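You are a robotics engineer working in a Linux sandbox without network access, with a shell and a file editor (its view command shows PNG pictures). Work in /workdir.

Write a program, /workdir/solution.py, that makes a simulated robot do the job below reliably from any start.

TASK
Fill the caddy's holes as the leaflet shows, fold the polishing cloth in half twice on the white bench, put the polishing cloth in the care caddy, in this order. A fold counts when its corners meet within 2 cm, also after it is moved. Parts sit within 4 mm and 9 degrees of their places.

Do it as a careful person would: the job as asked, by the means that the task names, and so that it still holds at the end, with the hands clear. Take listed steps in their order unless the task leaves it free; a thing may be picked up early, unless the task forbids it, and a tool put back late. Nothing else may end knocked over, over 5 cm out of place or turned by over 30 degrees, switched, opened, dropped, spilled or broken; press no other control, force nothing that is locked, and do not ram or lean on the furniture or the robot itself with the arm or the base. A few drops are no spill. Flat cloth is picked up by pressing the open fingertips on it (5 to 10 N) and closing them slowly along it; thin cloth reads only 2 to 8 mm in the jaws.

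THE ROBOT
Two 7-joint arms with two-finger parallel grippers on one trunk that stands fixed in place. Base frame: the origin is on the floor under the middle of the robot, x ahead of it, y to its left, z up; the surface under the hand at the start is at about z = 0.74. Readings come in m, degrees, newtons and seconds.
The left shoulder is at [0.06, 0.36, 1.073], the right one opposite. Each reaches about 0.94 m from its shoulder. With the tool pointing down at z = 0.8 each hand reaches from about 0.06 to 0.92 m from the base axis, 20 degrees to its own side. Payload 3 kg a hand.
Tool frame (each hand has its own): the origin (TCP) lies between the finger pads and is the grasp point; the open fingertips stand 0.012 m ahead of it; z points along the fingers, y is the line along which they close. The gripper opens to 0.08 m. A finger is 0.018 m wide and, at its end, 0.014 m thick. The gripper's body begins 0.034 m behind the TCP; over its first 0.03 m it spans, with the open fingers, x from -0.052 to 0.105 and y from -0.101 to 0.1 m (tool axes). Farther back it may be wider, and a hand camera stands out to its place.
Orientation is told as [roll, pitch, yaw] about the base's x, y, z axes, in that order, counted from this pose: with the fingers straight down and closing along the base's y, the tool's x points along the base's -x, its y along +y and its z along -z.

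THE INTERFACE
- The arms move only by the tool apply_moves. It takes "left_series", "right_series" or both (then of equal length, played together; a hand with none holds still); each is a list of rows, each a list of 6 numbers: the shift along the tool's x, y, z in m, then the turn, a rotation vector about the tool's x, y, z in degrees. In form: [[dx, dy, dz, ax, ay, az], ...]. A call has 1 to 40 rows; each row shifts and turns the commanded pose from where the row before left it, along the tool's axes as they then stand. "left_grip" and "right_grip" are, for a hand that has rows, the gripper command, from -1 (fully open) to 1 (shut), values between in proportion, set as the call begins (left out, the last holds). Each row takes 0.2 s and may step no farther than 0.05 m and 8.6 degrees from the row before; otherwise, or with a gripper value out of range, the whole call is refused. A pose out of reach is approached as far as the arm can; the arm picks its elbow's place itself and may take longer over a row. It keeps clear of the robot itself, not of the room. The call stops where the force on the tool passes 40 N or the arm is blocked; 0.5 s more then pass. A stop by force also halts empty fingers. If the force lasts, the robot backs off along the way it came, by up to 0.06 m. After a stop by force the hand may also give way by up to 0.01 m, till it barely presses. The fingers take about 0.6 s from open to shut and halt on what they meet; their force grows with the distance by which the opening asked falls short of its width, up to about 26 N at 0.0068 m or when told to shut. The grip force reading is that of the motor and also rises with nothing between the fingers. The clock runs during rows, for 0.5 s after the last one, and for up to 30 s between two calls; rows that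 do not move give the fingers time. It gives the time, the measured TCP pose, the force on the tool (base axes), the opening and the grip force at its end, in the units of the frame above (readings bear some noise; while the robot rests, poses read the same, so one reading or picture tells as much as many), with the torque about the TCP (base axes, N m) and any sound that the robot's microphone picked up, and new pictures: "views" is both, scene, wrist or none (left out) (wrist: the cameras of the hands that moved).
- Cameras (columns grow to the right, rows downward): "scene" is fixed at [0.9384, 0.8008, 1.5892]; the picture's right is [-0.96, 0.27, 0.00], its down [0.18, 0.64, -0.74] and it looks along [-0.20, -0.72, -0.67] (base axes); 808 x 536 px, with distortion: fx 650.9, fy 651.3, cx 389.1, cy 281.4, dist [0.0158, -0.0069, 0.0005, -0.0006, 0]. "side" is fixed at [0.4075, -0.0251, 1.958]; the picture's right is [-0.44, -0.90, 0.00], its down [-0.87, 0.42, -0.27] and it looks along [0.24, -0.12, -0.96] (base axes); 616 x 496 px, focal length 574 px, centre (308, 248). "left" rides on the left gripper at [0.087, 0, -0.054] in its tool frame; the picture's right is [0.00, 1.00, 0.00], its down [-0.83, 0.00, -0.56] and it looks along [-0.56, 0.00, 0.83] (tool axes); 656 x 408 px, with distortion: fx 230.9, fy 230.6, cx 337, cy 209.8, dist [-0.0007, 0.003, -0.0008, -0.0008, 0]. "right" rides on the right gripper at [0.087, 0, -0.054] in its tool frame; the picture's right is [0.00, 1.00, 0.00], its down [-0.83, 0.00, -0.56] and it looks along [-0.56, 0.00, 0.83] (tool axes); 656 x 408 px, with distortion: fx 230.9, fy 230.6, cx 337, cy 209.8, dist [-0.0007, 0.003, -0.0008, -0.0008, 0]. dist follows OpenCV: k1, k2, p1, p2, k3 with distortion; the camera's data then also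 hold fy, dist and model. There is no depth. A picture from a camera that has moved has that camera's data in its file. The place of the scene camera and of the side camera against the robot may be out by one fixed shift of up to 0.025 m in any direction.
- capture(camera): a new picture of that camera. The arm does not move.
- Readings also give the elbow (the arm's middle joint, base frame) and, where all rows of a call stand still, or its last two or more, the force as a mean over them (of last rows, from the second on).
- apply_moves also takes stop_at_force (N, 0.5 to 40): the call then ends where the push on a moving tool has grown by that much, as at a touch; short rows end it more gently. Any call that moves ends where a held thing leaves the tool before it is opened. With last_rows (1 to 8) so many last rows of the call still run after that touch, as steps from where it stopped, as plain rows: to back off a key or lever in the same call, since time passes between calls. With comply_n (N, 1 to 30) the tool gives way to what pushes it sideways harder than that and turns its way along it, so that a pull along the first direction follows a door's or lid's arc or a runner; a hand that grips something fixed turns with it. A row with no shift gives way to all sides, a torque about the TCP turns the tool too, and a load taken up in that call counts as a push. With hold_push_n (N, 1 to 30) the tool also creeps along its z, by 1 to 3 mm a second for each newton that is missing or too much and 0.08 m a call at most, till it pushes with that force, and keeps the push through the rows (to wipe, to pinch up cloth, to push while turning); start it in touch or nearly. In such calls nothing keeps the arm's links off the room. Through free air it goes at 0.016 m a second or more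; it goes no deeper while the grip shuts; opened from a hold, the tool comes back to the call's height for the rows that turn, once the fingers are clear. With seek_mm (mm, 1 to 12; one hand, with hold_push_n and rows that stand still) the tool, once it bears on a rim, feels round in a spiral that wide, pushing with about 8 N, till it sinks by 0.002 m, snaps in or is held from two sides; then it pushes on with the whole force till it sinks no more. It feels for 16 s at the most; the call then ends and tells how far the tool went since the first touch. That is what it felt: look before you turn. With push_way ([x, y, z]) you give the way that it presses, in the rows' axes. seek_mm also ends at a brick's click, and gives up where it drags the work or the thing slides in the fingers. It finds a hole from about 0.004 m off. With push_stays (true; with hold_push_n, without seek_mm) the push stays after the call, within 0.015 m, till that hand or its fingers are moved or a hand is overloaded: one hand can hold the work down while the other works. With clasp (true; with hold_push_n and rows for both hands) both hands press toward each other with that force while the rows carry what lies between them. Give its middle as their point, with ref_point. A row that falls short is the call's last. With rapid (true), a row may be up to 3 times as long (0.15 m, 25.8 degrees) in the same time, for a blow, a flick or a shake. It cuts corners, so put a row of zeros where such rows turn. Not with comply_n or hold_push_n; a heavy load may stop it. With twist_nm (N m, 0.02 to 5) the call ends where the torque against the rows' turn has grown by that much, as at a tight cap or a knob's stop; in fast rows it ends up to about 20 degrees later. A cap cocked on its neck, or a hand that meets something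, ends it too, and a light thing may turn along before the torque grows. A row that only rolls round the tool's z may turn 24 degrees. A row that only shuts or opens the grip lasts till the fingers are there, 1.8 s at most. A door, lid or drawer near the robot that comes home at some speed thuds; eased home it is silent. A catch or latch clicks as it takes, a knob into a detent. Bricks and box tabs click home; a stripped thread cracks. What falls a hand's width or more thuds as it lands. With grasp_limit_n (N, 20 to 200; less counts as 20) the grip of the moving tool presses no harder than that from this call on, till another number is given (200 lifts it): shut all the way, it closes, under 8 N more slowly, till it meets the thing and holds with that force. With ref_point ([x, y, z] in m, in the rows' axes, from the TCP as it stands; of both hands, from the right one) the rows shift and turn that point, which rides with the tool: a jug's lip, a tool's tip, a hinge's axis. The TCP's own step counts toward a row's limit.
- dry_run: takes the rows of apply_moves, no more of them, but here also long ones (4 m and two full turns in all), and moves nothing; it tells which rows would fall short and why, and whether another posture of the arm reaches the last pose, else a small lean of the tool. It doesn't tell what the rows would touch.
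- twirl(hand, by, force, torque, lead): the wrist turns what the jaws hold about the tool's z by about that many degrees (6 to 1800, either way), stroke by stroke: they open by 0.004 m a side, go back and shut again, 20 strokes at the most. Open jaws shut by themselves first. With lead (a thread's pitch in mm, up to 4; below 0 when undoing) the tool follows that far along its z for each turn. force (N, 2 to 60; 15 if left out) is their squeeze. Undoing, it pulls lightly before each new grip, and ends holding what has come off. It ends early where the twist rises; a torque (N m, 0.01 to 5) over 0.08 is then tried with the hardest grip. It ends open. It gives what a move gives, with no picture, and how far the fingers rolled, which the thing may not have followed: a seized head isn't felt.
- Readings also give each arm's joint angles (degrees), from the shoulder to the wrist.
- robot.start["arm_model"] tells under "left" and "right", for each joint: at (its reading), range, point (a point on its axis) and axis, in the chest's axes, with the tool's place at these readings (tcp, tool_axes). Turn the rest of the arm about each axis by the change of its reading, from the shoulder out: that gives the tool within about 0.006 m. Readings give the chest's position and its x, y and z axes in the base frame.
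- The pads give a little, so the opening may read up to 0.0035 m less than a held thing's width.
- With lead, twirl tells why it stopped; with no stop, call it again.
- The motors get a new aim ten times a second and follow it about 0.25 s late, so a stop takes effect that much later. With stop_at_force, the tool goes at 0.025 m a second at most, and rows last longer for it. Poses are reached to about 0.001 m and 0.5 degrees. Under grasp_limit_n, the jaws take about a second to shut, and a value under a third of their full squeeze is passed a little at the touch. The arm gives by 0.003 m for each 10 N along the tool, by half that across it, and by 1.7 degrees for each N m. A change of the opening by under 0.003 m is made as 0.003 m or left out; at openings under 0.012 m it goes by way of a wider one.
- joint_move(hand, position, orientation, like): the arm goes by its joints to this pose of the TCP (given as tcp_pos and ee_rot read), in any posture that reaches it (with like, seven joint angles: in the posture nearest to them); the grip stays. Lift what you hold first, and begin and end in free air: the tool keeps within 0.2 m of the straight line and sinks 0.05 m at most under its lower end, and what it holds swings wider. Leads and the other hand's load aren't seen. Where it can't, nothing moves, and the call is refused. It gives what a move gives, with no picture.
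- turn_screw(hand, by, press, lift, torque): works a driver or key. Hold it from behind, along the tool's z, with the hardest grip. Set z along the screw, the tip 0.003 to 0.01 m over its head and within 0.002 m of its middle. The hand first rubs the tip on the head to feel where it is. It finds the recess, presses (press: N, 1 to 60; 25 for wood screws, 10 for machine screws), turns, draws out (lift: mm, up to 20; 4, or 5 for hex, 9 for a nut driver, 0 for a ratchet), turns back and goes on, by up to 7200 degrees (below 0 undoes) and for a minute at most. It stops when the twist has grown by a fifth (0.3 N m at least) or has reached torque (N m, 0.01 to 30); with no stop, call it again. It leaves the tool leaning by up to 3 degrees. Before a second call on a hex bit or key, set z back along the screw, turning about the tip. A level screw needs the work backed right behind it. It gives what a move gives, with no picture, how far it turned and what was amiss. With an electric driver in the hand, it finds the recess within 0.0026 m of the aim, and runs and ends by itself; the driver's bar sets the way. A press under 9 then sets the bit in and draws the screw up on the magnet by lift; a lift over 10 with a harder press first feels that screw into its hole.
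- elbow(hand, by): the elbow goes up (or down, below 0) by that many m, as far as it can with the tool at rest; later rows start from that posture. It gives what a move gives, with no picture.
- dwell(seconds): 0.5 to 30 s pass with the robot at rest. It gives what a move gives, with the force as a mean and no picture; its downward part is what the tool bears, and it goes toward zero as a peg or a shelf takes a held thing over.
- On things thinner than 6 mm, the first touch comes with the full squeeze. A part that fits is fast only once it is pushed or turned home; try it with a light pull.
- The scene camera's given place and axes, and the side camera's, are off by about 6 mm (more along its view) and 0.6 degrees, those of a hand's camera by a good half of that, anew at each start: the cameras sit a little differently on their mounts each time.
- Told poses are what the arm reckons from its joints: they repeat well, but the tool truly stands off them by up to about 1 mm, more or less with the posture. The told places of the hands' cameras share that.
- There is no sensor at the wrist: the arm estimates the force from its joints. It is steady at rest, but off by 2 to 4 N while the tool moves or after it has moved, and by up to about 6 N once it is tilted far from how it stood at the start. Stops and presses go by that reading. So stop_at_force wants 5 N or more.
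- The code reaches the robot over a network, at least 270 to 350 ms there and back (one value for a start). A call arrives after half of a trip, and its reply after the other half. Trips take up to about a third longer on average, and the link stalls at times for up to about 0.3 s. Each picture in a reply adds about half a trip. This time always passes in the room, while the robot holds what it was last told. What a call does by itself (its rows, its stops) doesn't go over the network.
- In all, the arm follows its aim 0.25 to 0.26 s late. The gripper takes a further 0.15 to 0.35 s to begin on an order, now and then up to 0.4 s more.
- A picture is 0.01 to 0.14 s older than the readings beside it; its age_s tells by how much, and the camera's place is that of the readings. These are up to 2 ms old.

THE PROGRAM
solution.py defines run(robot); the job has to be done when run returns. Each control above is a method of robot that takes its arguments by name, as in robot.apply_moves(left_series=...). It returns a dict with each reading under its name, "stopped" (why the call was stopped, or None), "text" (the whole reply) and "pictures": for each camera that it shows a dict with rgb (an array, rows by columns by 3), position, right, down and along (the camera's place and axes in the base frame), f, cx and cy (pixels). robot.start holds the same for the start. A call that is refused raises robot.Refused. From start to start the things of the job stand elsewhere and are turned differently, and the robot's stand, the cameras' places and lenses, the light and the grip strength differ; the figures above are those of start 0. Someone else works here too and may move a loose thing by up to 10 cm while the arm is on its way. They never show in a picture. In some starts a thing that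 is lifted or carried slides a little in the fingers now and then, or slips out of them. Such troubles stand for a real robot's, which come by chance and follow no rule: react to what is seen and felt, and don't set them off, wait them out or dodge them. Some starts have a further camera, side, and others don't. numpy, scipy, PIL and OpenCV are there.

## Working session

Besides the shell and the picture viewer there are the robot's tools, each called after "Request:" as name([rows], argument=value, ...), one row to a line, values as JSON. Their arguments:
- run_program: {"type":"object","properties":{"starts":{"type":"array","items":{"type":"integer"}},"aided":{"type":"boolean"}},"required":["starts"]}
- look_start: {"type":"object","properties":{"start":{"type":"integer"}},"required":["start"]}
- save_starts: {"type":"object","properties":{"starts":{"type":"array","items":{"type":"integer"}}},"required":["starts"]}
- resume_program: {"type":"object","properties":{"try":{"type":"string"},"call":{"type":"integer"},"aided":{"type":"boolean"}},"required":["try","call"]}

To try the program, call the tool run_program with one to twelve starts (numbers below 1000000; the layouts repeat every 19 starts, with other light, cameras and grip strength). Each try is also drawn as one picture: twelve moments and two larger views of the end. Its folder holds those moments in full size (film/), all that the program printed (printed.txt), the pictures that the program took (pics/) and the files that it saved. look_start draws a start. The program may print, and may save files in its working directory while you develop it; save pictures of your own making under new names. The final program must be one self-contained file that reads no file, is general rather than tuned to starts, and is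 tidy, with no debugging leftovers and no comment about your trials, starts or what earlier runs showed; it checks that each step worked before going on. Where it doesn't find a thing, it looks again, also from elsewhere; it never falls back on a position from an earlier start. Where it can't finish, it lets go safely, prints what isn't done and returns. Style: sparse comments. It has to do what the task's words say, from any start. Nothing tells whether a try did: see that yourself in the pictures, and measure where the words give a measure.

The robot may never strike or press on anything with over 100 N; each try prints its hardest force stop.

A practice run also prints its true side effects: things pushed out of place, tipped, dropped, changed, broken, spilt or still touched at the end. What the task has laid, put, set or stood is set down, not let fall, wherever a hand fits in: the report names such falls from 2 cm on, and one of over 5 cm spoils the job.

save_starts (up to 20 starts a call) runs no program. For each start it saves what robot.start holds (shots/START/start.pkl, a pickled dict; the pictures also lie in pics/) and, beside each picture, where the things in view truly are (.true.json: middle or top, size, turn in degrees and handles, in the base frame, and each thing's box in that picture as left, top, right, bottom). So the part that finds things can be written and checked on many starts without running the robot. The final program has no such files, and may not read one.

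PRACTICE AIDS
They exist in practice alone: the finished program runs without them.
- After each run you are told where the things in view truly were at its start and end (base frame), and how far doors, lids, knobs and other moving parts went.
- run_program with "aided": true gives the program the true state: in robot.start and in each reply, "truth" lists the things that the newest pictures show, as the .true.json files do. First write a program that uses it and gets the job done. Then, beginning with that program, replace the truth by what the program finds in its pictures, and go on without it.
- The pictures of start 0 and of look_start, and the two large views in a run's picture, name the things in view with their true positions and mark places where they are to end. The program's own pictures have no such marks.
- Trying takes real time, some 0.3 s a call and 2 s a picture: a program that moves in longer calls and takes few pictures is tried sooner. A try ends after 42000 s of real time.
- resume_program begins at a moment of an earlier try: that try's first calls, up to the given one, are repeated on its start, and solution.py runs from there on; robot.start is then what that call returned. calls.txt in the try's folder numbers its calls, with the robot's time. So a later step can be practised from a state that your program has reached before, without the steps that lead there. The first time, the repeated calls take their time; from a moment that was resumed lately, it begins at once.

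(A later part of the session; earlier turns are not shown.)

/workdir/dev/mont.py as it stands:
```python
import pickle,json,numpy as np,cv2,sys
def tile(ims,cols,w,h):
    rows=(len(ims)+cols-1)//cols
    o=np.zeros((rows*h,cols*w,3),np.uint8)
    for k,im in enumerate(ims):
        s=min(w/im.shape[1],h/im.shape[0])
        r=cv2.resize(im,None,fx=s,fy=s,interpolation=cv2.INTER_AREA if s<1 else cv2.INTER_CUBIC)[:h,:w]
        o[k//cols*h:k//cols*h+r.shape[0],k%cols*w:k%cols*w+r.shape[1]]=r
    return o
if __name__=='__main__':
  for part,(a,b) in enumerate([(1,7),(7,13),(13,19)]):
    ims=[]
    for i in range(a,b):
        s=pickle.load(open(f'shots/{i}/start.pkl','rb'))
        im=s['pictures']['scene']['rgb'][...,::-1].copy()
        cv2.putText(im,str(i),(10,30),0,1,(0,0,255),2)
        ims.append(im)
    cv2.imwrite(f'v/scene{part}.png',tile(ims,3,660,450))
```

Request:
run_program(starts=[1,20,39,58,77,96,6,25,44,63,82,101], aided=true)

```text
start 1: the program ran to its end; ended at 73 s after 32 calls; force stops 0; side effects: none; picture: runs/016_start1/film.png
truly, at the start (base frame, m): care caddy middle [0.578, -0.296, 0.758], turned -93.0 degrees; polish bottle middle [0.764, -0.227, 0.798], turned 81.0 degrees; oil bottle middle [0.773, -0.066, 0.791], turned -161.0 degrees; yellow wax crayon middle [0.415, -0.097, 0.776], turned 7.0 degrees; touch-up marker middle [0.584, -0.1, 0.794], turned -78.0 degrees; red wax crayon middle [0.666, -0.023, 0.776], turned 59.0 degrees; stencil brush middle [0.666, -0.082, 0.797], turned -78.0 degrees; polishing cloth middle [0.609, 0.206, 0.74], its own corners [[0.468, 0.377, 0.741], [0.439, 0.076, 0.741], [0.741, 0.042, 0.741], [0.769, 0.342, 0.741]], 100% lying open; white bench top [0.71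, -0.015, 0.74], turned -90.0 degrees; care caddy top [0.548, -0.294, 0.746], turned -93.0 degrees; marker holder middle [0.604, -0.096, 0.75], turned -78.0 degrees; care kit leaflet middle [0.934, -0.02, 0.873], turned -94.0 degrees
truly, at the end (base frame, m): care caddy middle [0.578, -0.296, 0.758], turned -93.0 degrees; polish bottle middle [0.764, -0.227, 0.798], turned 81.0 degrees; oil bottle middle [0.773, -0.066, 0.791], turned -161.0 degrees; yellow wax crayon middle [0.415, -0.097, 0.776], turned 7.0 degrees; touch-up marker middle [0.584, -0.1, 0.794], turned -78.0 degrees; red wax crayon middle [0.666, -0.023, 0.776], turned 59.0 degrees; stencil brush middle [0.666, -0.082, 0.797], turned -78.0 degrees; polishing cloth middle [0.49, 0.153, 0.742], its own corners [[0.322, 0.146, 0.723], [0.596, 0.033, 0.741], [0.614, 0.044, 0.741], [0.33, 0.133, 0.725]], 51% lying open; white bench top [0.71, -0.015, 0.74], turned -90.0 degrees; care caddy top [0.548, -0.294, 0.746], turned -93.0 degrees; marker holder middle [0.604, -0.096, 0.75], turned -78.0 degrees

start 20: the program ran to its end; ended at 61 s after 27 calls; force stops 0; side effects: care cloth is still touched; picture: runs/016_start20/film.png
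truly, at the start (base frame, m): care caddy middle [0.578, -0.296, 0.758], turned -93.0 degrees; polish bottle middle [0.764, -0.227, 0.798], turned 81.0 degrees; oil bottle middle [0.773, -0.066, 0.791], turned -161.0 degrees; yellow wax crayon middle [0.415, -0.097, 0.776], turned 7.0 degrees; touch-up marker middle [0.584, -0.1, 0.794], turned -78.0 degrees; red wax crayon middle [0.666, -0.023, 0.776], turned 59.0 degrees; stencil brush middle [0.666, -0.082, 0.797], turned -78.0 degrees; polishing cloth middle [0.609, 0.206, 0.74], its own corners [[0.468, 0.377, 0.741], [0.439, 0.076, 0.741], [0.741, 0.042, 0.741], [0.769, 0.342, 0.741]], 100% lying open; white bench top [0.71, -0.015, 0.74], turned -90.0 degrees; care caddy top [0.548, -0.294, 0.746], turned -93.0 degrees; marker holder middle [0.604, -0.096, 0.75], turned -78.0 degrees
truly, at the end (base frame, m): care caddy middle [0.578, -0.296, 0.758], turned -93.0 degrees; polish bottle middle [0.764, -0.227, 0.798], turned 81.0 degrees; oil bottle middle [0.773, -0.066, 0.791], turned -161.0 degrees; yellow wax crayon middle [0.415, -0.097, 0.776], turned 7.0 degrees; touch-up marker middle [0.584, -0.1, 0.794], turned -78.0 degrees; red wax crayon middle [0.666, -0.023, 0.776], turned 59.0 degrees; stencil brush middle [0.666, -0.082, 0.797], turned -78.0 degrees; polishing cloth middle [0.497, 0.153, 0.742], its own corners [[0.341, 0.12, 0.768], [0.618, 0.041, 0.742], [0.622, 0.048, 0.741], [0.346, 0.127, 0.761]], 52% lying open; white bench top [0.71, -0.015, 0.74], turned -90.0 degrees; care caddy top [0.548, -0.294, 0.746], turned -93.0 degrees; marker holder middle [0.604, -0.096, 0.75], turned -78.0 degrees

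start 39: the program ran to its end; ended at 112 s after 45 calls; force stops 1, the hardest at 40 N; side effects: none; picture: runs/016_start39/film.png
truly, at the start (base frame, m): care caddy middle [0.578, -0.296, 0.758], turned -93.0 degrees; polish bottle middle [0.764, -0.227, 0.798], turned 81.0 degrees; oil bottle middle [0.773, -0.066, 0.791], turned -161.0 degrees; yellow wax crayon middle [0.415, -0.097, 0.776], turned 7.0 degrees; touch-up marker middle [0.584, -0.1, 0.794], turned -78.0 degrees; red wax crayon middle [0.666, -0.023, 0.776], turned 59.0 degrees; stencil brush middle [0.666, -0.082, 0.797], turned -78.0 degrees; polishing cloth middle [0.609, 0.206, 0.74], its own corners [[0.468, 0.377, 0.741], [0.439, 0.076, 0.741], [0.741, 0.042, 0.741], [0.769, 0.342, 0.741]], 100% lying open; white bench top [0.71, -0.015, 0.74], turned -90.0 degrees; care caddy top [0.548, -0.294, 0.746], turned -93.0 degrees; marker holder middle [0.604, -0.096, 0.75], turned -78.0 degrees; care kit leaflet middle [0.934, -0.02, 0.873], turned -94.0 degrees
truly, at the end (base frame, m): care caddy middle [0.578, -0.296, 0.758], turned -93.0 degrees; polish bottle middle [0.764, -0.227, 0.798], turned 81.0 degrees; oil bottle middle [0.773, -0.066, 0.791], turned -161.0 degrees; yellow wax crayon middle [0.415, -0.097, 0.776], turned 7.0 degrees; touch-up marker middle [0.584, -0.1, 0.794], turned -78.0 degrees; red wax crayon middle [0.666, -0.023, 0.776], turned 59.0 degrees; stencil brush middle [0.666, -0.082, 0.797], turned -78.0 degrees; polishing cloth middle [0.509, 0.146, 0.747], its own corners [[0.562, 0.056, 0.741], [0.543, 0.06, 0.748], [0.58, 0.066, 0.741], [0.547, 0.06, 0.743]], 26% lying open; white bench top [0.71, -0.015, 0.74], turned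 -90.0 degrees; care caddy top [0.548, -0.294, 0.746], turned -93.0 degrees; marker holder middle [0.604, -0.096, 0.75], turned -78.0 degrees; leg foot middle [0.75, 0.62, 0.773], turned -90.0 degrees; leg foot middle [0.75, 0.71, 0.773], turned -90.0 degrees; leg tube middle [0.7, 0.792, 0.784], turned -90.0 degrees; foot holder middle [0.795, 0.665, 0.751], turned -90.0 degrees; leg foot middle [0.84, 0.62, 0.773], turned -90.0 degrees

start 58: the program ran to its end; ended at 69 s after 30 calls; force stops 0; side effects: care cloth is still touched; picture: runs/016_start58/film.png
truly, at the start (base frame, m): care caddy middle [0.578, -0.296, 0.758], turned -93.0 degrees; polish bottle middle [0.764, -0.227, 0.798], turned 81.0 degrees; oil bottle middle [0.773, -0.066, 0.791], turned -161.0 degrees; yellow wax crayon middle [0.415, -0.097, 0.776], turned 7.0 degrees; touch-up marker middle [0.584, -0.1, 0.794], turned -78.0 degrees; red wax crayon middle [0.666, -0.023, 0.776], turned 59.0 degrees; stencil brush middle [0.666, -0.082, 0.797], turned -78.0 degrees; polishing cloth middle [0.609, 0.206, 0.74], its own corners [[0.468, 0.377, 0.741], [0.439, 0.076, 0.741], [0.741, 0.042, 0.741], [0.769, 0.342, 0.741]], 100% lying open; white bench top [0.71, -0.015, 0.74], turned -90.0 degrees; care caddy top [0.548, -0.294, 0.746], turned -93.0 degrees; marker holder middle [0.604, -0.096, 0.75], turned -78.0 degrees
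truly, at the end (base frame, m): care caddy middle [0.578, -0.296, 0.758], turned -93.0 degrees; polish bottle middle [0.764, -0.227, 0.798], turned 81.0 degrees; oil bottle middle [0.773, -0.066, 0.791], turned -161.0 degrees; yellow wax crayon middle [0.415, -0.097, 0.776], turned 7.0 degrees; touch-up marker middle [0.584, -0.1, 0.794], turned -78.0 degrees; red wax crayon middle [0.666, -0.023, 0.776], turned 59.0 degrees; stencil brush middle [0.666, -0.082, 0.797], turned -78.0 degrees; polishing cloth middle [0.497, 0.173, 0.751], its own corners [[0.365, 0.166, 0.811], [0.576, 0.042, 0.741], [0.589, 0.048, 0.741], [0.366, 0.162, 0.803]], 42% lying open; white bench top [0.71, -0.015, 0.74], turned -90.0 degrees; care caddy top [0.548, -0.294, 0.746], turned -93.0 degrees; marker holder middle [0.604, -0.096, 0.75], turned -78.0 degrees

start 77: the program ran to its end; ended at 76 s after 33 calls; force stops 0; side effects: none; picture: runs/016_start77/film.png
truly, at the start (base frame, m): care caddy middle [0.578, -0.296, 0.758], turned -93.0 degrees; polish bottle middle [0.764, -0.227, 0.798], turned 81.0 degrees; oil bottle middle [0.773, -0.066, 0.791], turned -161.0 degrees; yellow wax crayon middle [0.415, -0.097, 0.776], turned 7.0 degrees; touch-up marker middle [0.584, -0.1, 0.794], turned -78.0 degrees; red wax crayon middle [0.666, -0.023, 0.776], turned 59.0 degrees; stencil brush middle [0.666, -0.082, 0.797], turned -78.0 degrees; polishing cloth middle [0.609, 0.206, 0.74], its own corners [[0.468, 0.377, 0.741], [0.439, 0.076, 0.741], [0.741, 0.042, 0.741], [0.769, 0.342, 0.741]], 100% lying open; white bench top [0.71, -0.015, 0.74], turned -90.0 degrees; care caddy top [0.548, -0.294, 0.746], turned -93.0 degrees; marker holder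 middle [0.604, -0.096, 0.75], turned -78.0 degrees; care kit leaflet middle [0.934, -0.02, 0.873], turned -94.0 degrees
truly, at the end (base frame, m): care caddy middle [0.578, -0.296, 0.758], turned -93.0 degrees; polish bottle middle [0.764, -0.227, 0.798], turned 81.0 degrees; oil bottle middle [0.773, -0.066, 0.791], turned -161.0 degrees; yellow wax crayon middle [0.415, -0.097, 0.776], turned 7.0 degrees; touch-up marker middle [0.584, -0.1, 0.794], turned -78.0 degrees; red wax crayon middle [0.666, -0.023, 0.776], turned 59.0 degrees; stencil brush middle [0.666, -0.082, 0.797], turned -78.0 degrees; polishing cloth middle [0.548, 0.161, 0.744], its own corners [[0.606, 0.064, 0.744], [0.598, 0.063, 0.741], [0.598, 0.071, 0.741], [0.525, 0.226, 0.751]], 27% lying open; white bench top [0.71, -0.015, 0.74], turned -90.0 degrees; care caddy top [0.548, -0.294, 0.746], turned -93.0 degrees; marker holder middle [0.604, -0.096, 0.75], turned -78.0 degrees; care kit leaflet middle [0.934, -0.02, 0.873], turned -94.0 degrees

start 96: the program ran to its end; ended at 77 s after 32 calls; force stops 0; side effects: none; picture: runs/016_start96/film.png
truly, at the start (base frame, m): care caddy middle [0.578, -0.295, 0.758], turned -93.0 degrees; polish bottle middle [0.764, -0.227, 0.798], turned 81.0 degrees; oil bottle middle [0.773, -0.065, 0.791], turned -161.0 degrees; yellow wax crayon middle [0.415, -0.097, 0.776], turned 7.0 degrees; touch-up marker middle [0.584, -0.1, 0.794], turned -78.0 degrees; red wax crayon middle [0.666, -0.023, 0.776], turned 59.0 degrees; stencil brush middle [0.666, -0.082, 0.797], turned -78.0 degrees; polishing cloth middle [0.609, 0.206, 0.74], its own corners [[0.468, 0.377, 0.741], [0.439, 0.077, 0.741], [0.741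, 0.042, 0.741], [0.769, 0.342, 0.741]], 100% lying open; white bench top [0.71, -0.015, 0.74], turned -90.0 degrees; care caddy top [0.548, -0.294, 0.746], turned -93.0 degrees; marker holder middle [0.604, -0.096, 0.75], turned -78.0 degrees; care kit leaflet middle [0.934, -0.019, 0.873], turned -94.0 degrees
truly, at the end (base frame, m): care caddy middle [0.578, -0.295, 0.758], turned -93.0 degrees; polish bottle middle [0.764, -0.227, 0.798], turned 81.0 degrees; oil bottle middle [0.773, -0.065, 0.791], turned -161.0 degrees; yellow wax crayon middle [0.415, -0.097, 0.776], turned 7.0 degrees; touch-up marker middle [0.584, -0.1, 0.794], turned -78.0 degrees; red wax crayon middle [0.666, -0.023, 0.776], turned 59.0 degrees; stencil brush middle [0.666, -0.082, 0.797], turned -78.0 degrees; polishing cloth middle [0.538, 0.144, 0.745], its own corners [[0.639, 0.086, 0.741], [0.588, 0.055, 0.741], [0.595, 0.066, 0.741], [0.61, 0.088, 0.747]], 29% lying open; white bench top [0.71, -0.015, 0.74], turned -90.0 degrees; care caddy top [0.548, -0.294, 0.746], turned -93.0 degrees; marker holder middle [0.604, -0.096, 0.75], turned -78.0 degrees; care kit leaflet middle [0.934, -0.019, 0.873], turned -94.0 degrees

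start 6: the program ran to its end; ended at 114 s after 45 calls; force stops 0; side effects: none; picture: runs/016_start6/film.png
truly, at the start (base frame, m): care caddy middle [0.621, -0.385, 0.758], turned -177.0 degrees; polish bottle middle [0.683, -0.169, 0.798], turned 58.0 degrees; oil bottle middle [0.779, -0.141, 0.791], turned 28.0 degrees; yellow wax crayon middle [0.446, -0.258, 0.776], turned -115.0 degrees; touch-up marker middle [0.495, -0.168, 0.794], turned -100.0 degrees; red wax crayon middle [0.795, -0.281, 0.776], turned 128.0 degrees; stencil brush middle [0.578, -0.182, 0.797], turned -100.0 degrees; polishing cloth middle [0.634, 0.094, 0.74], its own corners [[0.47, 0.243, 0.741], [0.485, -0.059, 0.741], [0.789, -0.049, 0.741], [0.773, 0.252, 0.741]], 100% lying open; white bench top [0.76, -0.115, 0.74], turned -90.0 degrees; care caddy top [0.62, -0.356, 0.746], turned -177.0 degrees; marker holder middle [0.516, -0.171, 0.75], turned -100.0 degrees
truly, at the end (base frame, m): care caddy middle [0.621, -0.385, 0.758], turned -177.0 degrees; polish bottle middle [0.683, -0.169, 0.798], turned 58.0 degrees; oil bottle middle [0.779, -0.141, 0.791], turned 28.0 degrees; yellow wax crayon middle [0.446, -0.258, 0.776], turned -115.0 degrees; touch-up marker middle [0.495, -0.168, 0.794], turned -100.0 degrees; red wax crayon middle [0.795, -0.281, 0.776], turned 128.0 degrees; stencil brush middle [0.578, -0.182, 0.797], turned -100.0 degrees; polishing cloth middle [0.569, 0.06, 0.748], its own corners [[0.624, -0.031, 0.741], [0.614, -0.026, 0.741], [0.613, -0.017, 0.741], [0.612, -0.026, 0.747]], 24% lying open; white bench top [0.76, -0.115, 0.74], turned -90.0 degrees; care caddy top [0.62, -0.356, 0.746], turned -177.0 degrees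; marker holder middle [0.516, -0.171, 0.75], turned -100.0 degrees; leg foot middle [0.8, 0.52, 0.773], turned -90.0 degrees; foot holder middle [0.845, 0.565, 0.751], turned -90.0 degrees

start 25: the program ran to its end; ended at 106 s after 46 calls; force stops 0; side effects: none; picture: runs/016_start25/film.png
truly, at the start (base frame, m): care caddy middle [0.621, -0.385, 0.758], turned -177.0 degrees; polish bottle middle [0.683, -0.169, 0.798], turned 58.0 degrees; oil bottle middle [0.779, -0.141, 0.791], turned 28.0 degrees; yellow wax crayon middle [0.446, -0.258, 0.776], turned -115.0 degrees; touch-up marker middle [0.495, -0.168, 0.794], turned -100.0 degrees; red wax crayon middle [0.795, -0.281, 0.776], turned 128.0 degrees; stencil brush middle [0.578, -0.182, 0.797], turned -100.0 degrees; polishing cloth middle [0.634, 0.094, 0.74], its own corners [[0.47, 0.243, 0.741], [0.485, -0.059, 0.741], [0.789, -0.049, 0.741], [0.773, 0.252, 0.741]], 100% lying open; white bench top [0.76, -0.115, 0.74], turned -90.0 degrees; care caddy top [0.62, -0.356, 0.746], turned -177.0 degrees; marker holder middle [0.516, -0.171, 0.75], turned -100.0 degrees; care kit leaflet middle [0.968, -0.104, 0.873], turned -94.0 degrees
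truly, at the end (base frame, m): care caddy middle [0.621, -0.385, 0.758], turned -177.0 degrees; polish bottle middle [0.683, -0.169, 0.798], turned 58.0 degrees; oil bottle middle [0.779, -0.141, 0.791], turned 28.0 degrees; yellow wax crayon middle [0.446, -0.258, 0.776], turned -115.0 degrees; touch-up marker middle [0.495, -0.168, 0.794], turned -100.0 degrees; red wax crayon middle [0.795, -0.281, 0.776], turned 128.0 degrees; stencil brush middle [0.578, -0.182, 0.797], turned -100.0 degrees; polishing cloth middle [0.552, 0.073, 0.748], its own corners [[0.609, -0.017, 0.741], [0.587, -0.01, 0.741], [0.605, -0.006, 0.741], [0.607, 0.003, 0.747]], 23% lying open; white bench top [0.76, -0.115, 0.74], turned -90.0 degrees; care caddy top [0.62, -0.356, 0.746], turned -177.0 degrees; marker holder middle [0.516, -0.171, 0.75], turned -100.0 degrees; leg tube middle [0.75, 0.692, 0.784], turned -90.0 degrees; leg foot middle [0.8, 0.52, 0.773], turned -90.0 degrees; leg foot middle [0.8, 0.61, 0.773], turned -90.0 degrees; leg tube middle [0.82, 0.692, 0.784], turned -90.0 degrees; foot holder middle [0.845, 0.565, 0.751], turned -90.0 degrees

start 44: the program ran to its end; ended at 106 s after 45 calls; force stops 0; side effects: none; picture: runs/016_start44/film.png
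truly, at the start (base frame, m): care caddy middle [0.621, -0.385, 0.758], turned -177.0 degrees; polish bottle middle [0.683, -0.168, 0.798], turned 58.0 degrees; oil bottle middle [0.779, -0.141, 0.791], turned 28.0 degrees; yellow wax crayon middle [0.446, -0.258, 0.776], turned -115.0 degrees; touch-up marker middle [0.495, -0.168, 0.794], turned -100.0 degrees; red wax crayon middle [0.795, -0.281, 0.776], turned 128.0 degrees; stencil brush middle [0.578, -0.182, 0.797], turned -100.0 degrees; polishing cloth middle [0.634, 0.094, 0.74], its own corners [[0.47, 0.243, 0.741], [0.485, -0.059, 0.741], [0.789, -0.049, 0.741], [0.773, 0.252, 0.741]], 100% lying open; white bench top [0.76, -0.115, 0.74], turned -90.0 degrees; care caddy top [0.62, -0.356, 0.746], turned -177.0 degrees; marker holder middle [0.516, -0.171, 0.75], turned -100.0 degrees
truly, at the end (base frame, m): care caddy middle [0.621, -0.385, 0.758], turned -177.0 degrees; polish bottle middle [0.683, -0.168, 0.798], turned 58.0 degrees; oil bottle middle [0.779, -0.141, 0.791], turned 28.0 degrees; yellow wax crayon middle [0.446, -0.258, 0.776], turned -115.0 degrees; touch-up marker middle [0.495, -0.168, 0.794], turned -100.0 degrees; red wax crayon middle [0.795, -0.281, 0.776], turned 128.0 degrees; stencil brush middle [0.578, -0.182, 0.797], turned -100.0 degrees; polishing cloth middle [0.558, 0.069, 0.746], its own corners [[0.609, -0.022, 0.741], [0.596, -0.013, 0.748], [0.624, -0.016, 0.741], [0.595, -0.016, 0.742]], 26% lying open; white bench top [0.76, -0.115, 0.74], turned -90.0 degrees; care caddy top [0.62, -0.356, 0.746], turned -177.0 degrees; marker holder middle [0.516, -0.171, 0.75], turned -100.0 degrees; leg foot middle [0.8, 0.52, 0.773], turned -90.0 degrees; leg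 foot middle [0.8, 0.61, 0.773], turned -90.0 degrees; leg tube middle [0.82, 0.692, 0.784], turned -90.0 degrees; foot holder middle [0.845, 0.565, 0.751], turned -90.0 degrees; leg foot middle [0.89, 0.52, 0.773], turned -90.0 degrees

start 63: the program ran to its end; ended at 61 s after 27 calls; force stops 0; side effects: none; picture: runs/016_start63/film.png
truly, at the start (base frame, m): care caddy middle [0.621, -0.385, 0.758], turned -177.0 degrees; polish bottle middle [0.683, -0.168, 0.798], turned 58.0 degrees; oil bottle middle [0.779, -0.141, 0.791], turned 28.0 degrees; yellow wax crayon middle [0.446, -0.258, 0.776], turned -115.0 degrees; touch-up marker middle [0.495, -0.168, 0.794], turned -100.0 degrees; red wax crayon middle [0.795, -0.281, 0.776], turned 128.0 degrees; stencil brush middle [0.578, -0.182, 0.797], turned -100.0 degrees; polishing cloth middle [0.634, 0.094, 0.74], its own corners [[0.47, 0.243, 0.741], [0.485, -0.059, 0.741], [0.789, -0.049, 0.741], [0.773, 0.252, 0.741]], 100% lying open; white bench top [0.76, -0.115, 0.74], turned -90.0 degrees; care caddy top [0.62, -0.356, 0.746], turned -177.0 degrees; marker holder middle [0.516, -0.171, 0.75], turned -100.0 degrees
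truly, at the end (base frame, m): care caddy middle [0.621, -0.385, 0.758], turned -177.0 degrees; polish bottle middle [0.683, -0.168, 0.798], turned 58.0 degrees; oil bottle middle [0.779, -0.141, 0.791], turned 28.0 degrees; yellow wax crayon middle [0.446, -0.258, 0.776], turned -115.0 degrees; touch-up marker middle [0.495, -0.168, 0.794], turned -100.0 degrees; red wax crayon middle [0.795, -0.281, 0.776], turned 128.0 degrees; stencil brush middle [0.578, -0.182, 0.797], turned -100.0 degrees; polishing cloth middle [0.553, 0.102, 0.742], its own corners [[0.379, 0.105, 0.734], [0.644, -0.039, 0.741], [0.655, -0.02, 0.741], [0.393, 0.128, 0.739]], 52% lying open; white bench top [0.76, -0.115, 0.74], turned -90.0 degrees; care caddy top [0.62, -0.356, 0.746], turned -177.0 degrees; marker holder middle [0.516, -0.171, 0.75], turned -100.0 degrees

start 82: the program ran to its end; ended at 99 s after 46 calls; force stops 0; side effects: none; picture: runs/016_start82/film.png
truly, at the start (base frame, m): care caddy middle [0.621, -0.385, 0.758], turned -177.0 degrees; polish bottle middle [0.683, -0.169, 0.798], turned 58.0 degrees; oil bottle middle [0.779, -0.141, 0.791], turned 28.0 degrees; yellow wax crayon middle [0.446, -0.258, 0.776], turned -115.0 degrees; touch-up marker middle [0.495, -0.168, 0.794], turned -100.0 degrees; red wax crayon middle [0.795, -0.281, 0.776], turned 128.0 degrees; stencil brush middle [0.578, -0.182, 0.797], turned -100.0 degrees; polishing cloth middle [0.634, 0.094, 0.74], its own corners [[0.47, 0.243, 0.741], [0.485, -0.059, 0.741], [0.789, -0.049, 0.741], [0.773, 0.252, 0.741]], 100% lying open; white bench top [0.76, -0.115, 0.74], turned -90.0 degrees; care caddy top [0.62, -0.356, 0.746], turned -177.0 degrees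; marker holder middle [0.516, -0.171, 0.75], turned -100.0 degrees
truly, at the end (base frame, m): care caddy middle [0.621, -0.385, 0.758], turned -177.0 degrees; polish bottle middle [0.683, -0.169, 0.798], turned 58.0 degrees; oil bottle middle [0.779, -0.141, 0.791], turned 28.0 degrees; yellow wax crayon middle [0.446, -0.258, 0.776], turned -115.0 degrees; touch-up marker middle [0.495, -0.168, 0.794], turned -100.0 degrees; red wax crayon middle [0.795, -0.281, 0.776], turned 128.0 degrees; stencil brush middle [0.578, -0.182, 0.797], turned -100.0 degrees; polishing cloth middle [0.579, 0.072, 0.748], its own corners [[0.645, -0.025, 0.743], [0.612, -0.004, 0.741], [0.603, 0.002, 0.741], [0.639, -0.01, 0.746]], 25% lying open; white bench top [0.76, -0.115, 0.74], turned -90.0 degrees; care caddy top [0.62, -0.356, 0.746], turned -177.0 degrees; marker holder middle [0.516, -0.171, 0.75], turned -100.0 degrees; leg tube middle [0.75, 0.692, 0.784], turned -90.0 degrees; leg foot middle [0.8, 0.52, 0.773], turned -90.0 degrees; leg foot middle [0.8, 0.61, 0.773], turned -90.0 degrees; leg tube middle [0.82, 0.692, 0.784], turned -90.0 degrees; foot holder middle [0.845, 0.565, 0.751], turned -90.0 degrees

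start 101: the program ran to its end; ended at 103 s after 45 calls; force stops 0; side effects: none; picture: runs/016_start101/film.png
truly, at the start (base frame, m): care caddy middle [0.621, -0.385, 0.758], turned -177.0 degrees; polish bottle middle [0.683, -0.168, 0.798], turned 58.0 degrees; oil bottle middle [0.779, -0.141, 0.791], turned 28.0 degrees; yellow wax crayon middle [0.446, -0.258, 0.776], turned -115.0 degrees; touch-up marker middle [0.495, -0.168, 0.794], turned -100.0 degrees; red wax crayon middle [0.795, -0.281, 0.776], turned 128.0 degrees; stencil brush middle [0.578, -0.182, 0.797], turned -100.0 degrees; polishing cloth middle [0.634, 0.094, 0.74], its own corners [[0.47, 0.243, 0.741], [0.485, -0.059, 0.741], [0.789, -0.049, 0.741], [0.773, 0.252, 0.741]], 100% lying open; white bench top [0.76, -0.115, 0.74], turned -90.0 degrees; care caddy top [0.62, -0.356, 0.746], turned -177.0 degrees; marker holder middle [0.516, -0.171, 0.75], turned -100.0 degrees
truly, at the end (base frame, m): care caddy middle [0.621, -0.385, 0.758], turned -177.0 degrees; polish bottle middle [0.683, -0.168, 0.798], turned 58.0 degrees; oil bottle middle [0.779, -0.141, 0.791], turned 28.0 degrees; yellow wax crayon middle [0.446, -0.258, 0.776], turned -115.0 degrees; touch-up marker middle [0.495, -0.168, 0.794], turned -100.0 degrees; red wax crayon middle [0.795, -0.281, 0.776], turned 128.0 degrees; stencil brush middle [0.578, -0.182, 0.797], turned -100.0 degrees; polishing cloth middle [0.563, 0.06, 0.745], its own corners [[0.626, -0.037, 0.741], [0.62, -0.02, 0.741], [0.612, -0.01, 0.741], [0.623, -0.023, 0.746]], 27% lying open; white bench top [0.76, -0.115, 0.74], turned -90.0 degrees; care caddy top [0.62, -0.356, 0.746], turned -177.0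 degrees; marker holder middle [0.516, -0.171, 0.75], turned -100.0 degrees; leg tube middle [0.75, 0.692, 0.784], turned -90.0 degrees; leg foot middle [0.8, 0.52, 0.773], turned -90.0 degrees; leg foot middle [0.8, 0.61, 0.773], turned -90.0 degrees; leg tube middle [0.82, 0.692, 0.784], turned -90.0 degrees; foot holder middle [0.845, 0.565, 0.751], turned -90.0 degrees
```

```bash
cd /workdir; for d in $(ls -d runs/016_start* | sort -t t -k3 -n); do echo "== ${d#*start} $(head -1 $d/log.txt | tr -d "' ")"; grep -E "^## (fold|moved)|^# held|^!!" $d/log.txt | grep -vE "fold2 up|fold2 laid|moved hung" | tr -d ' ' | cut -c1-110; done
```

```text
== 1 {al:-15,v:0.018,far:right,pin:0.017,sw:0,land:0,T:0.06,out:0.008}
#held[1.6,2.0]
##fold1[[0,0,-1],[303,-17,0],[309,-5,0],[7,-6,-3]]0.7560.52D309
##fold1over[18,13][-1,-3][138,130]
!!shortNone
#held[2.7,2.0]7[24,15]
!!shortliftstoppedinrow3(righthand):thearmwasblocked;thecommandedposeisnowthemeasuredone
##fold2far[287,-25]
!!shortarcNone
!!shortNone
##fold2[[-294,38,-18],[0,0,0],[15,15,0],[-283,28,-16]]0.7550.51D310
== 6 {al:-15,v:0.018,far:right,pin:0.017,sw:0,land:0,T:0.06,out:0.008}
#held[2.1,2.0]
##fold1[[0,0,-4],[302,-10,0],[306,1,0],[4,-1,-5]]0.7580.51D306
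##fold1over[18,14][-4,-5][55,53]
#held[2.7,2.2]9[27,18]
##fold2far[262,-16]
##fold2[[23,14,0],[0,0,0],[7,13,0],[7,14,5]]0.7630.27D27
#held[5.0]
##movedpinch[[0,0,1],[-15,-12,0],[-9,1,0],[-20,3,5]]0.7730.22D21
##moved[[0,0,0],[-11,2,0],[-14,11,0],[-13,2,6]]0.7810.24D18
== 20 {al:-15,v:0.024,far:right,pin:0.017,sw:1,land:0,T:0.07,out:0.008}
#held[2.2,2.2]
##fold1[[0,0,-11],[300,-2,1],[301,4,0],[0,7,-10]]0.7550.52D301
##fold1over[20,18][-11,-10][122,129]
!!shortNone
#held[0.0,2.6]12[27,20]
== 25 {al:-15,v:0.024,far:right,pin:0.017,sw:1,land:0,T:0.07,out:0.008}
#held[1.9,1.9]
##fold1[[0,0,-16],[298,-1,1],[298,6,0],[0,16,-17]]0.7570.53D299
##fold1over[24,20][-16,-17][47,62]
#held[6.2,2.4]17[31,23]
##fold2far[260,-15]
##fold2[[20,-7,0],[0,0,0],[0,8,0],[14,8,4]]0.7570.28D26
#held[6.5]
##movedpinch[[0,0,0],[-20,6,0],[-19,13,0],[-11,15,5]]0.7730.22D23
##moved[[0,0,0],[-23,1,0],[-7,10,0],[-7,19,6]]0.7770.23D25
== 39 {al:-15,v:0.018,far:left,pin:0.024,sw:0,land:-15,T:0.06,out:0.003}
#held[1.8,1.8]
##fold1[[0,0,0],[-303,-1,-7],[-305,-5,-6],[-11,0,2]]0.7560.53D305
##fold1over[13,16][-7,-6][122,119]
#held[1.8,2.1]10[16,22]
##fold2far[255,-8]
##fold2[[0,0,0],[-3,4,6],[16,5,0],[-11,0,0]]0.7710.28D28
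#held[5.7]
##movedpinch[[0,0,0],[-13,3,6],[15,6,0],[-11,0,0]]0.7740.24D29
##moved[[0,0,0],[-19,-1,7],[15,14,0],[-16,0,2]]0.7730.26D38
== 44 {al:-15,v:0.018,far:left,pin:0.024,sw:0,land:-15,T:0.06,out:0.003}
#held[1.9,1.9]
##fold1[[0,0,0],[-302,-1,-6],[-306,-5,-5],[-9,0,1]]0.7550.53D306
##fold1over[11,16][-6,-5][46,43]
#held[1.9,2.2]8[15,23]
##fold2far[253,-12]
!!shortNone
##fold2[[0,0,0],[-3,5,9],[12,7,0],[-9,3,1]]0.7740.27D22
#held[3.8]
##movedpinch[[0,0,0],[-8,12,8],[12,5,0],[-10,3,1]]0.7760.23D23
##moved[[0,0,0],[-15,5,7],[13,10,0],[-15,2,1]]0.7730.26D29
== 58 {al:-28,v:0.021,far:right,pin:0.024,sw:1,land:0,T:0.05,out:0.008}
#held[2.0,2.0]
##fold1[[0,0,-3],[302,-12,1],[306,-3,0],[4,-3,-5]]0.7560.52D306
##fold1over[18,16][-3,-5][185,180]
#held[2.3,2.3]7[24,16]
!!shortliftNone
##fold2far[287,-5]
!!shortarcNone
!!crashTraceback(mostrecentcalllast):
== 63 {al:-28,v:0.021,far:right,pin:0.024,sw:1,land:0,T:0.05,out:0.008}
#held[1.8,2.1]
##fold1[[0,0,-7],[302,-4,0],[303,18,0],[2,26,-1]]0.7610.52D303
##fold1over[21,7][-7,-1][106,128]
#held[0.0,0.0]-2[-7,-2]
== 77 {al:-15,v:0.014,far:right,pin:0.017,sw:1,land:-15,T:0.079,out:0.012}
#held[2.1,2.0]
##fold1[[0,0,-2],[303,1,1],[303,8,0],[2,8,-2]]0.7550.52D303
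##fold1over[14,10][-2,-2][122,129]
#held[2.7,1.7]3[8,1]
##fold2far[268,8]
##fold2[[7,3,3],[0,0,0],[-2,8,0],[-113,139,10]]0.770.27D181
== 82 {al:-15,v:0.014,far:right,pin:0.017,sw:1,land:-15,T:0.079,out:0.012}
#held[2.0,2.0]
##fold1[[0,0,-6],[302,2,1],[301,8,0],[-1,15,-4]]0.7580.52D303
##fold1over[17,14][-6,-4][48,63]
#held[8.5,2.1]6[21,16]
##fold2far[260,-12]
##fold2[[20,-17,3],[0,0,0],[-1,6,0],[19,-2,8]]0.7640.29D31
#held[4.2]
##movedpinch[[0,0,3],[-22,15,0],[-22,21,0],[-12,15,7]]0.7760.21D31
##moved[[0,0,2],[-37,12,0],[-48,15,0],[-10,13,5]]0.7740.25D50
== 96 {al:-10,v:0.02,far:right,pin:0.02,sw:0,land:0,T:0.06,out:0}
#held[1.8,2.1]
##fold1[[0,0,-11],[301,-6,0],[307,8,0],[7,6,-9]]0.7570.51D308
##fold1over[23,15][-11,-9][106,111]
#held[8.7,2.3]13[30,20]
##fold2far[258,-11]
##fold2[[45,39,0],[0,0,0],[5,12,0],[16,36,6]]0.7760.29D60
== 101 {al:-10,v:0.02,far:right,pin:0.02,sw:0,land:0,T:0.06,out:0}
#held[1.9,1.9]
##fold1[[0,0,-11],[299,-5,1],[301,2,0],[0,12,-9]]0.7590.51D302
##fold1over[18,16][-11,-9][29,41]
#held[6.5,2.1]11[25,20]
##fold2far[257,-23]
!!shortNone
##fold2[[22,-8,0],[0,0,0],[2,10,0],[12,4,4]]0.7810.26D26
#held[4.8]
##movedpinch[[0,0,0],[-19,10,0],[-15,19,0],[-14,11,5]]0.7730.23D24
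##moved[[0,0,0],[-9,16,0],[-18,24,0],[-5,13,5]]0.7660.27D30
```

```bash
cd /workdir; grep -vE "^#|^part|^push" runs/016_start1/log.txt | sed -e 's/F \[[^]]*\] //' | tr -d ',' | cut -c1-170 | sed -n '9,34p'; ls runs/016_start44/pics | grep png | tr '\n' ' '; cat dev/show.py
```

```text
shut r [0.5934 0.0792 0.7535] [-0.2 -0.2 83.4] w 0.002 18.2  47 J [26 52 16 90 -19 40 -33]
hoist l [0.343 0.0859 0.9122] [-0.1 0.2 -14.6] w 0.0016 23.5  98 J [10 -11 36 156 12 34 20]
hoist r [0.595 0.0188 0.9108] [0.2 9.8 165.3] w 0.002 23.5  98 J [10 30 30 106 -32 45 -108]
lay l [0.3868 0.2464 0.7613] [-0.1 0.1 -15.0] w 0.0016 26.0  62 J [6 18 4 161 -33 2 28]
lay r [0.6394 0.1781 0.7625] [-0.1 10.0 164.7] w 0.002 26.0  62 J [32 71 23 56 -37 54 -104]
 l [0.386 0.2468 0.7612] [-0.1 -0.1 -15.1] w 0.0499 28.0  39 J [7 18 4 161 -33 2 29]
 r [0.6403 0.1777 0.7622] [-0.1 10.1 164.6] w 0.0495 28.0  39 J [32 71 22 56 -37 55 -104]
 l [0.3859 0.2465 0.8408] [0.1 0.1 -15.1] w 0.0499 29.8  22 J [-13 -3 34 166 5 17 0]
 r [0.64 0.177 0.8425] [-0.1 10.1 164.6] w 0.0495 29.8  22 J [30 62 24 61 -35 59 -105]
 l [0.3872 0.247 0.9013] [0.1 0.1 -15.2] w 0.0499 31.8  9 J [-9 -18 33 165 18 32 -9]
 r [0.6401 0.1776 0.9025] [-0.1 10.1 164.6] w 0.0495 31.8  9 J [30 57 26 61 -34 64 -106]
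 l [0.4163 0.3061 0.9007] [-0.2 -0.2 -105.2] w 0.0499 35.8  19 J [0 -13 9 163 4 30 -100]
 r [0.4402 -0.0028 0.9021] [-0.2 0.0 75.0] w 0.0495 35.8  19 J [19 12 24 133 -8 37 -26]
 l [0.3947 0.295 0.8802] [0.3 -3.9 -105.1] w 0.0402 38.1  11 J [4 -12 7 167 12 26 -105]
 r [0.3275 0.1487 0.8722] [-30.3 -3.4 77.2] w 0.0796 38.1  11 J [52 22 16 123 -58 42 37]
low r [0.3568 0.1402 0.7465] [-29.9 -3.6 77.1] w 0.0796 41.3  13 J [53 39 9 116 -73 35 49]
scoop r [0.3708 0.1373 0.7732] [-29.8 -3.6 76.7] w 0.0796 44.1  30 J [52 36 10 117 -70 35 45]
 r [0.3491 0.1431 0.7589] [-30.2 -3.2 76.7] w 0.0129 49.8  18 J [54 38 10 117 -71 37 48]
shut r [0.3494 0.1434 0.7603] [-30.3 -3.3 76.7] w 0.002 51.6  26 J [54 37 10 117 -71 37 48]
 l [0.3843 0.2565 0.8002] [0.1 -3.9 -105.0] w 0.0402 55.1  50 J [-80 -28 112 158 75 30 -142]
 l [0.3842 0.256 0.7655] [-0.2 -4.2 -104.9] w 0.0402 56.6  23 J [-89 -34 123 155 85 32 -149]
!! short  None
shut l [0.3847 0.2551 0.7592] [0.0 -4.2 -104.9] w 0.0027 62.2  22 J [-86 -40 121 154 89 37 -151]
lift l [0.4014 0.253 0.7655] [-0.2 -3.9 -105.0] w 0.0016 64.2 stopped in row 3 (right hand): the arm was blocked; the commanded pose is now the measured one 31 J [-80 -50
lift r [0.3416 0.1433 0.7758] [-29.9 -3.7 77.2] w 0.002 64.2 stopped in row 3 (right hand): the arm was blocked; the commanded pose is now the measured one 31 J [54 35 11
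!! short lift stopped in row 3 (right hand): the arm was blocked; the commanded pose is now the measured one
000_left.png 000_right.png 000_scene.png 000_side.png 008_left.png 008_right.png 017_left.png 017_right.png 017_scene.png 018_left.png 018_right.png 019_right.png 021_right.png 026_right.png 027_right.png 035_left.png 036_left.png 036_right.png 036_scene.png 037_left.png 037_right.png 038_left.png 038_right.png 040_left.png 040_right.png 041_left.png 041_right.png 041_scene.png 043_right.png 051_right.png 052_right.png 052_scene.png 053_right.png 056_right.png 057_right.png 057_scene.png import sys,cv2,glob
sys.path.insert(0,'/workdir/dev')
from mont import tile
out=sys.argv[1]; cols=int(sys.argv[2]); w=int(sys.argv[3]); fs=sys.argv[4:]
ims=[]
for f in fs:
    im=cv2.imread(f); cv2.putText(im,f.split('/')[-1][:-4],(5,18),0,0.6,(0,255,255),2); ims.append(im)
h=int(w*ims[0].shape[0]/ims[0].shape[1])
cv2.imwrite(out,tile(ims,cols,w,h))
```

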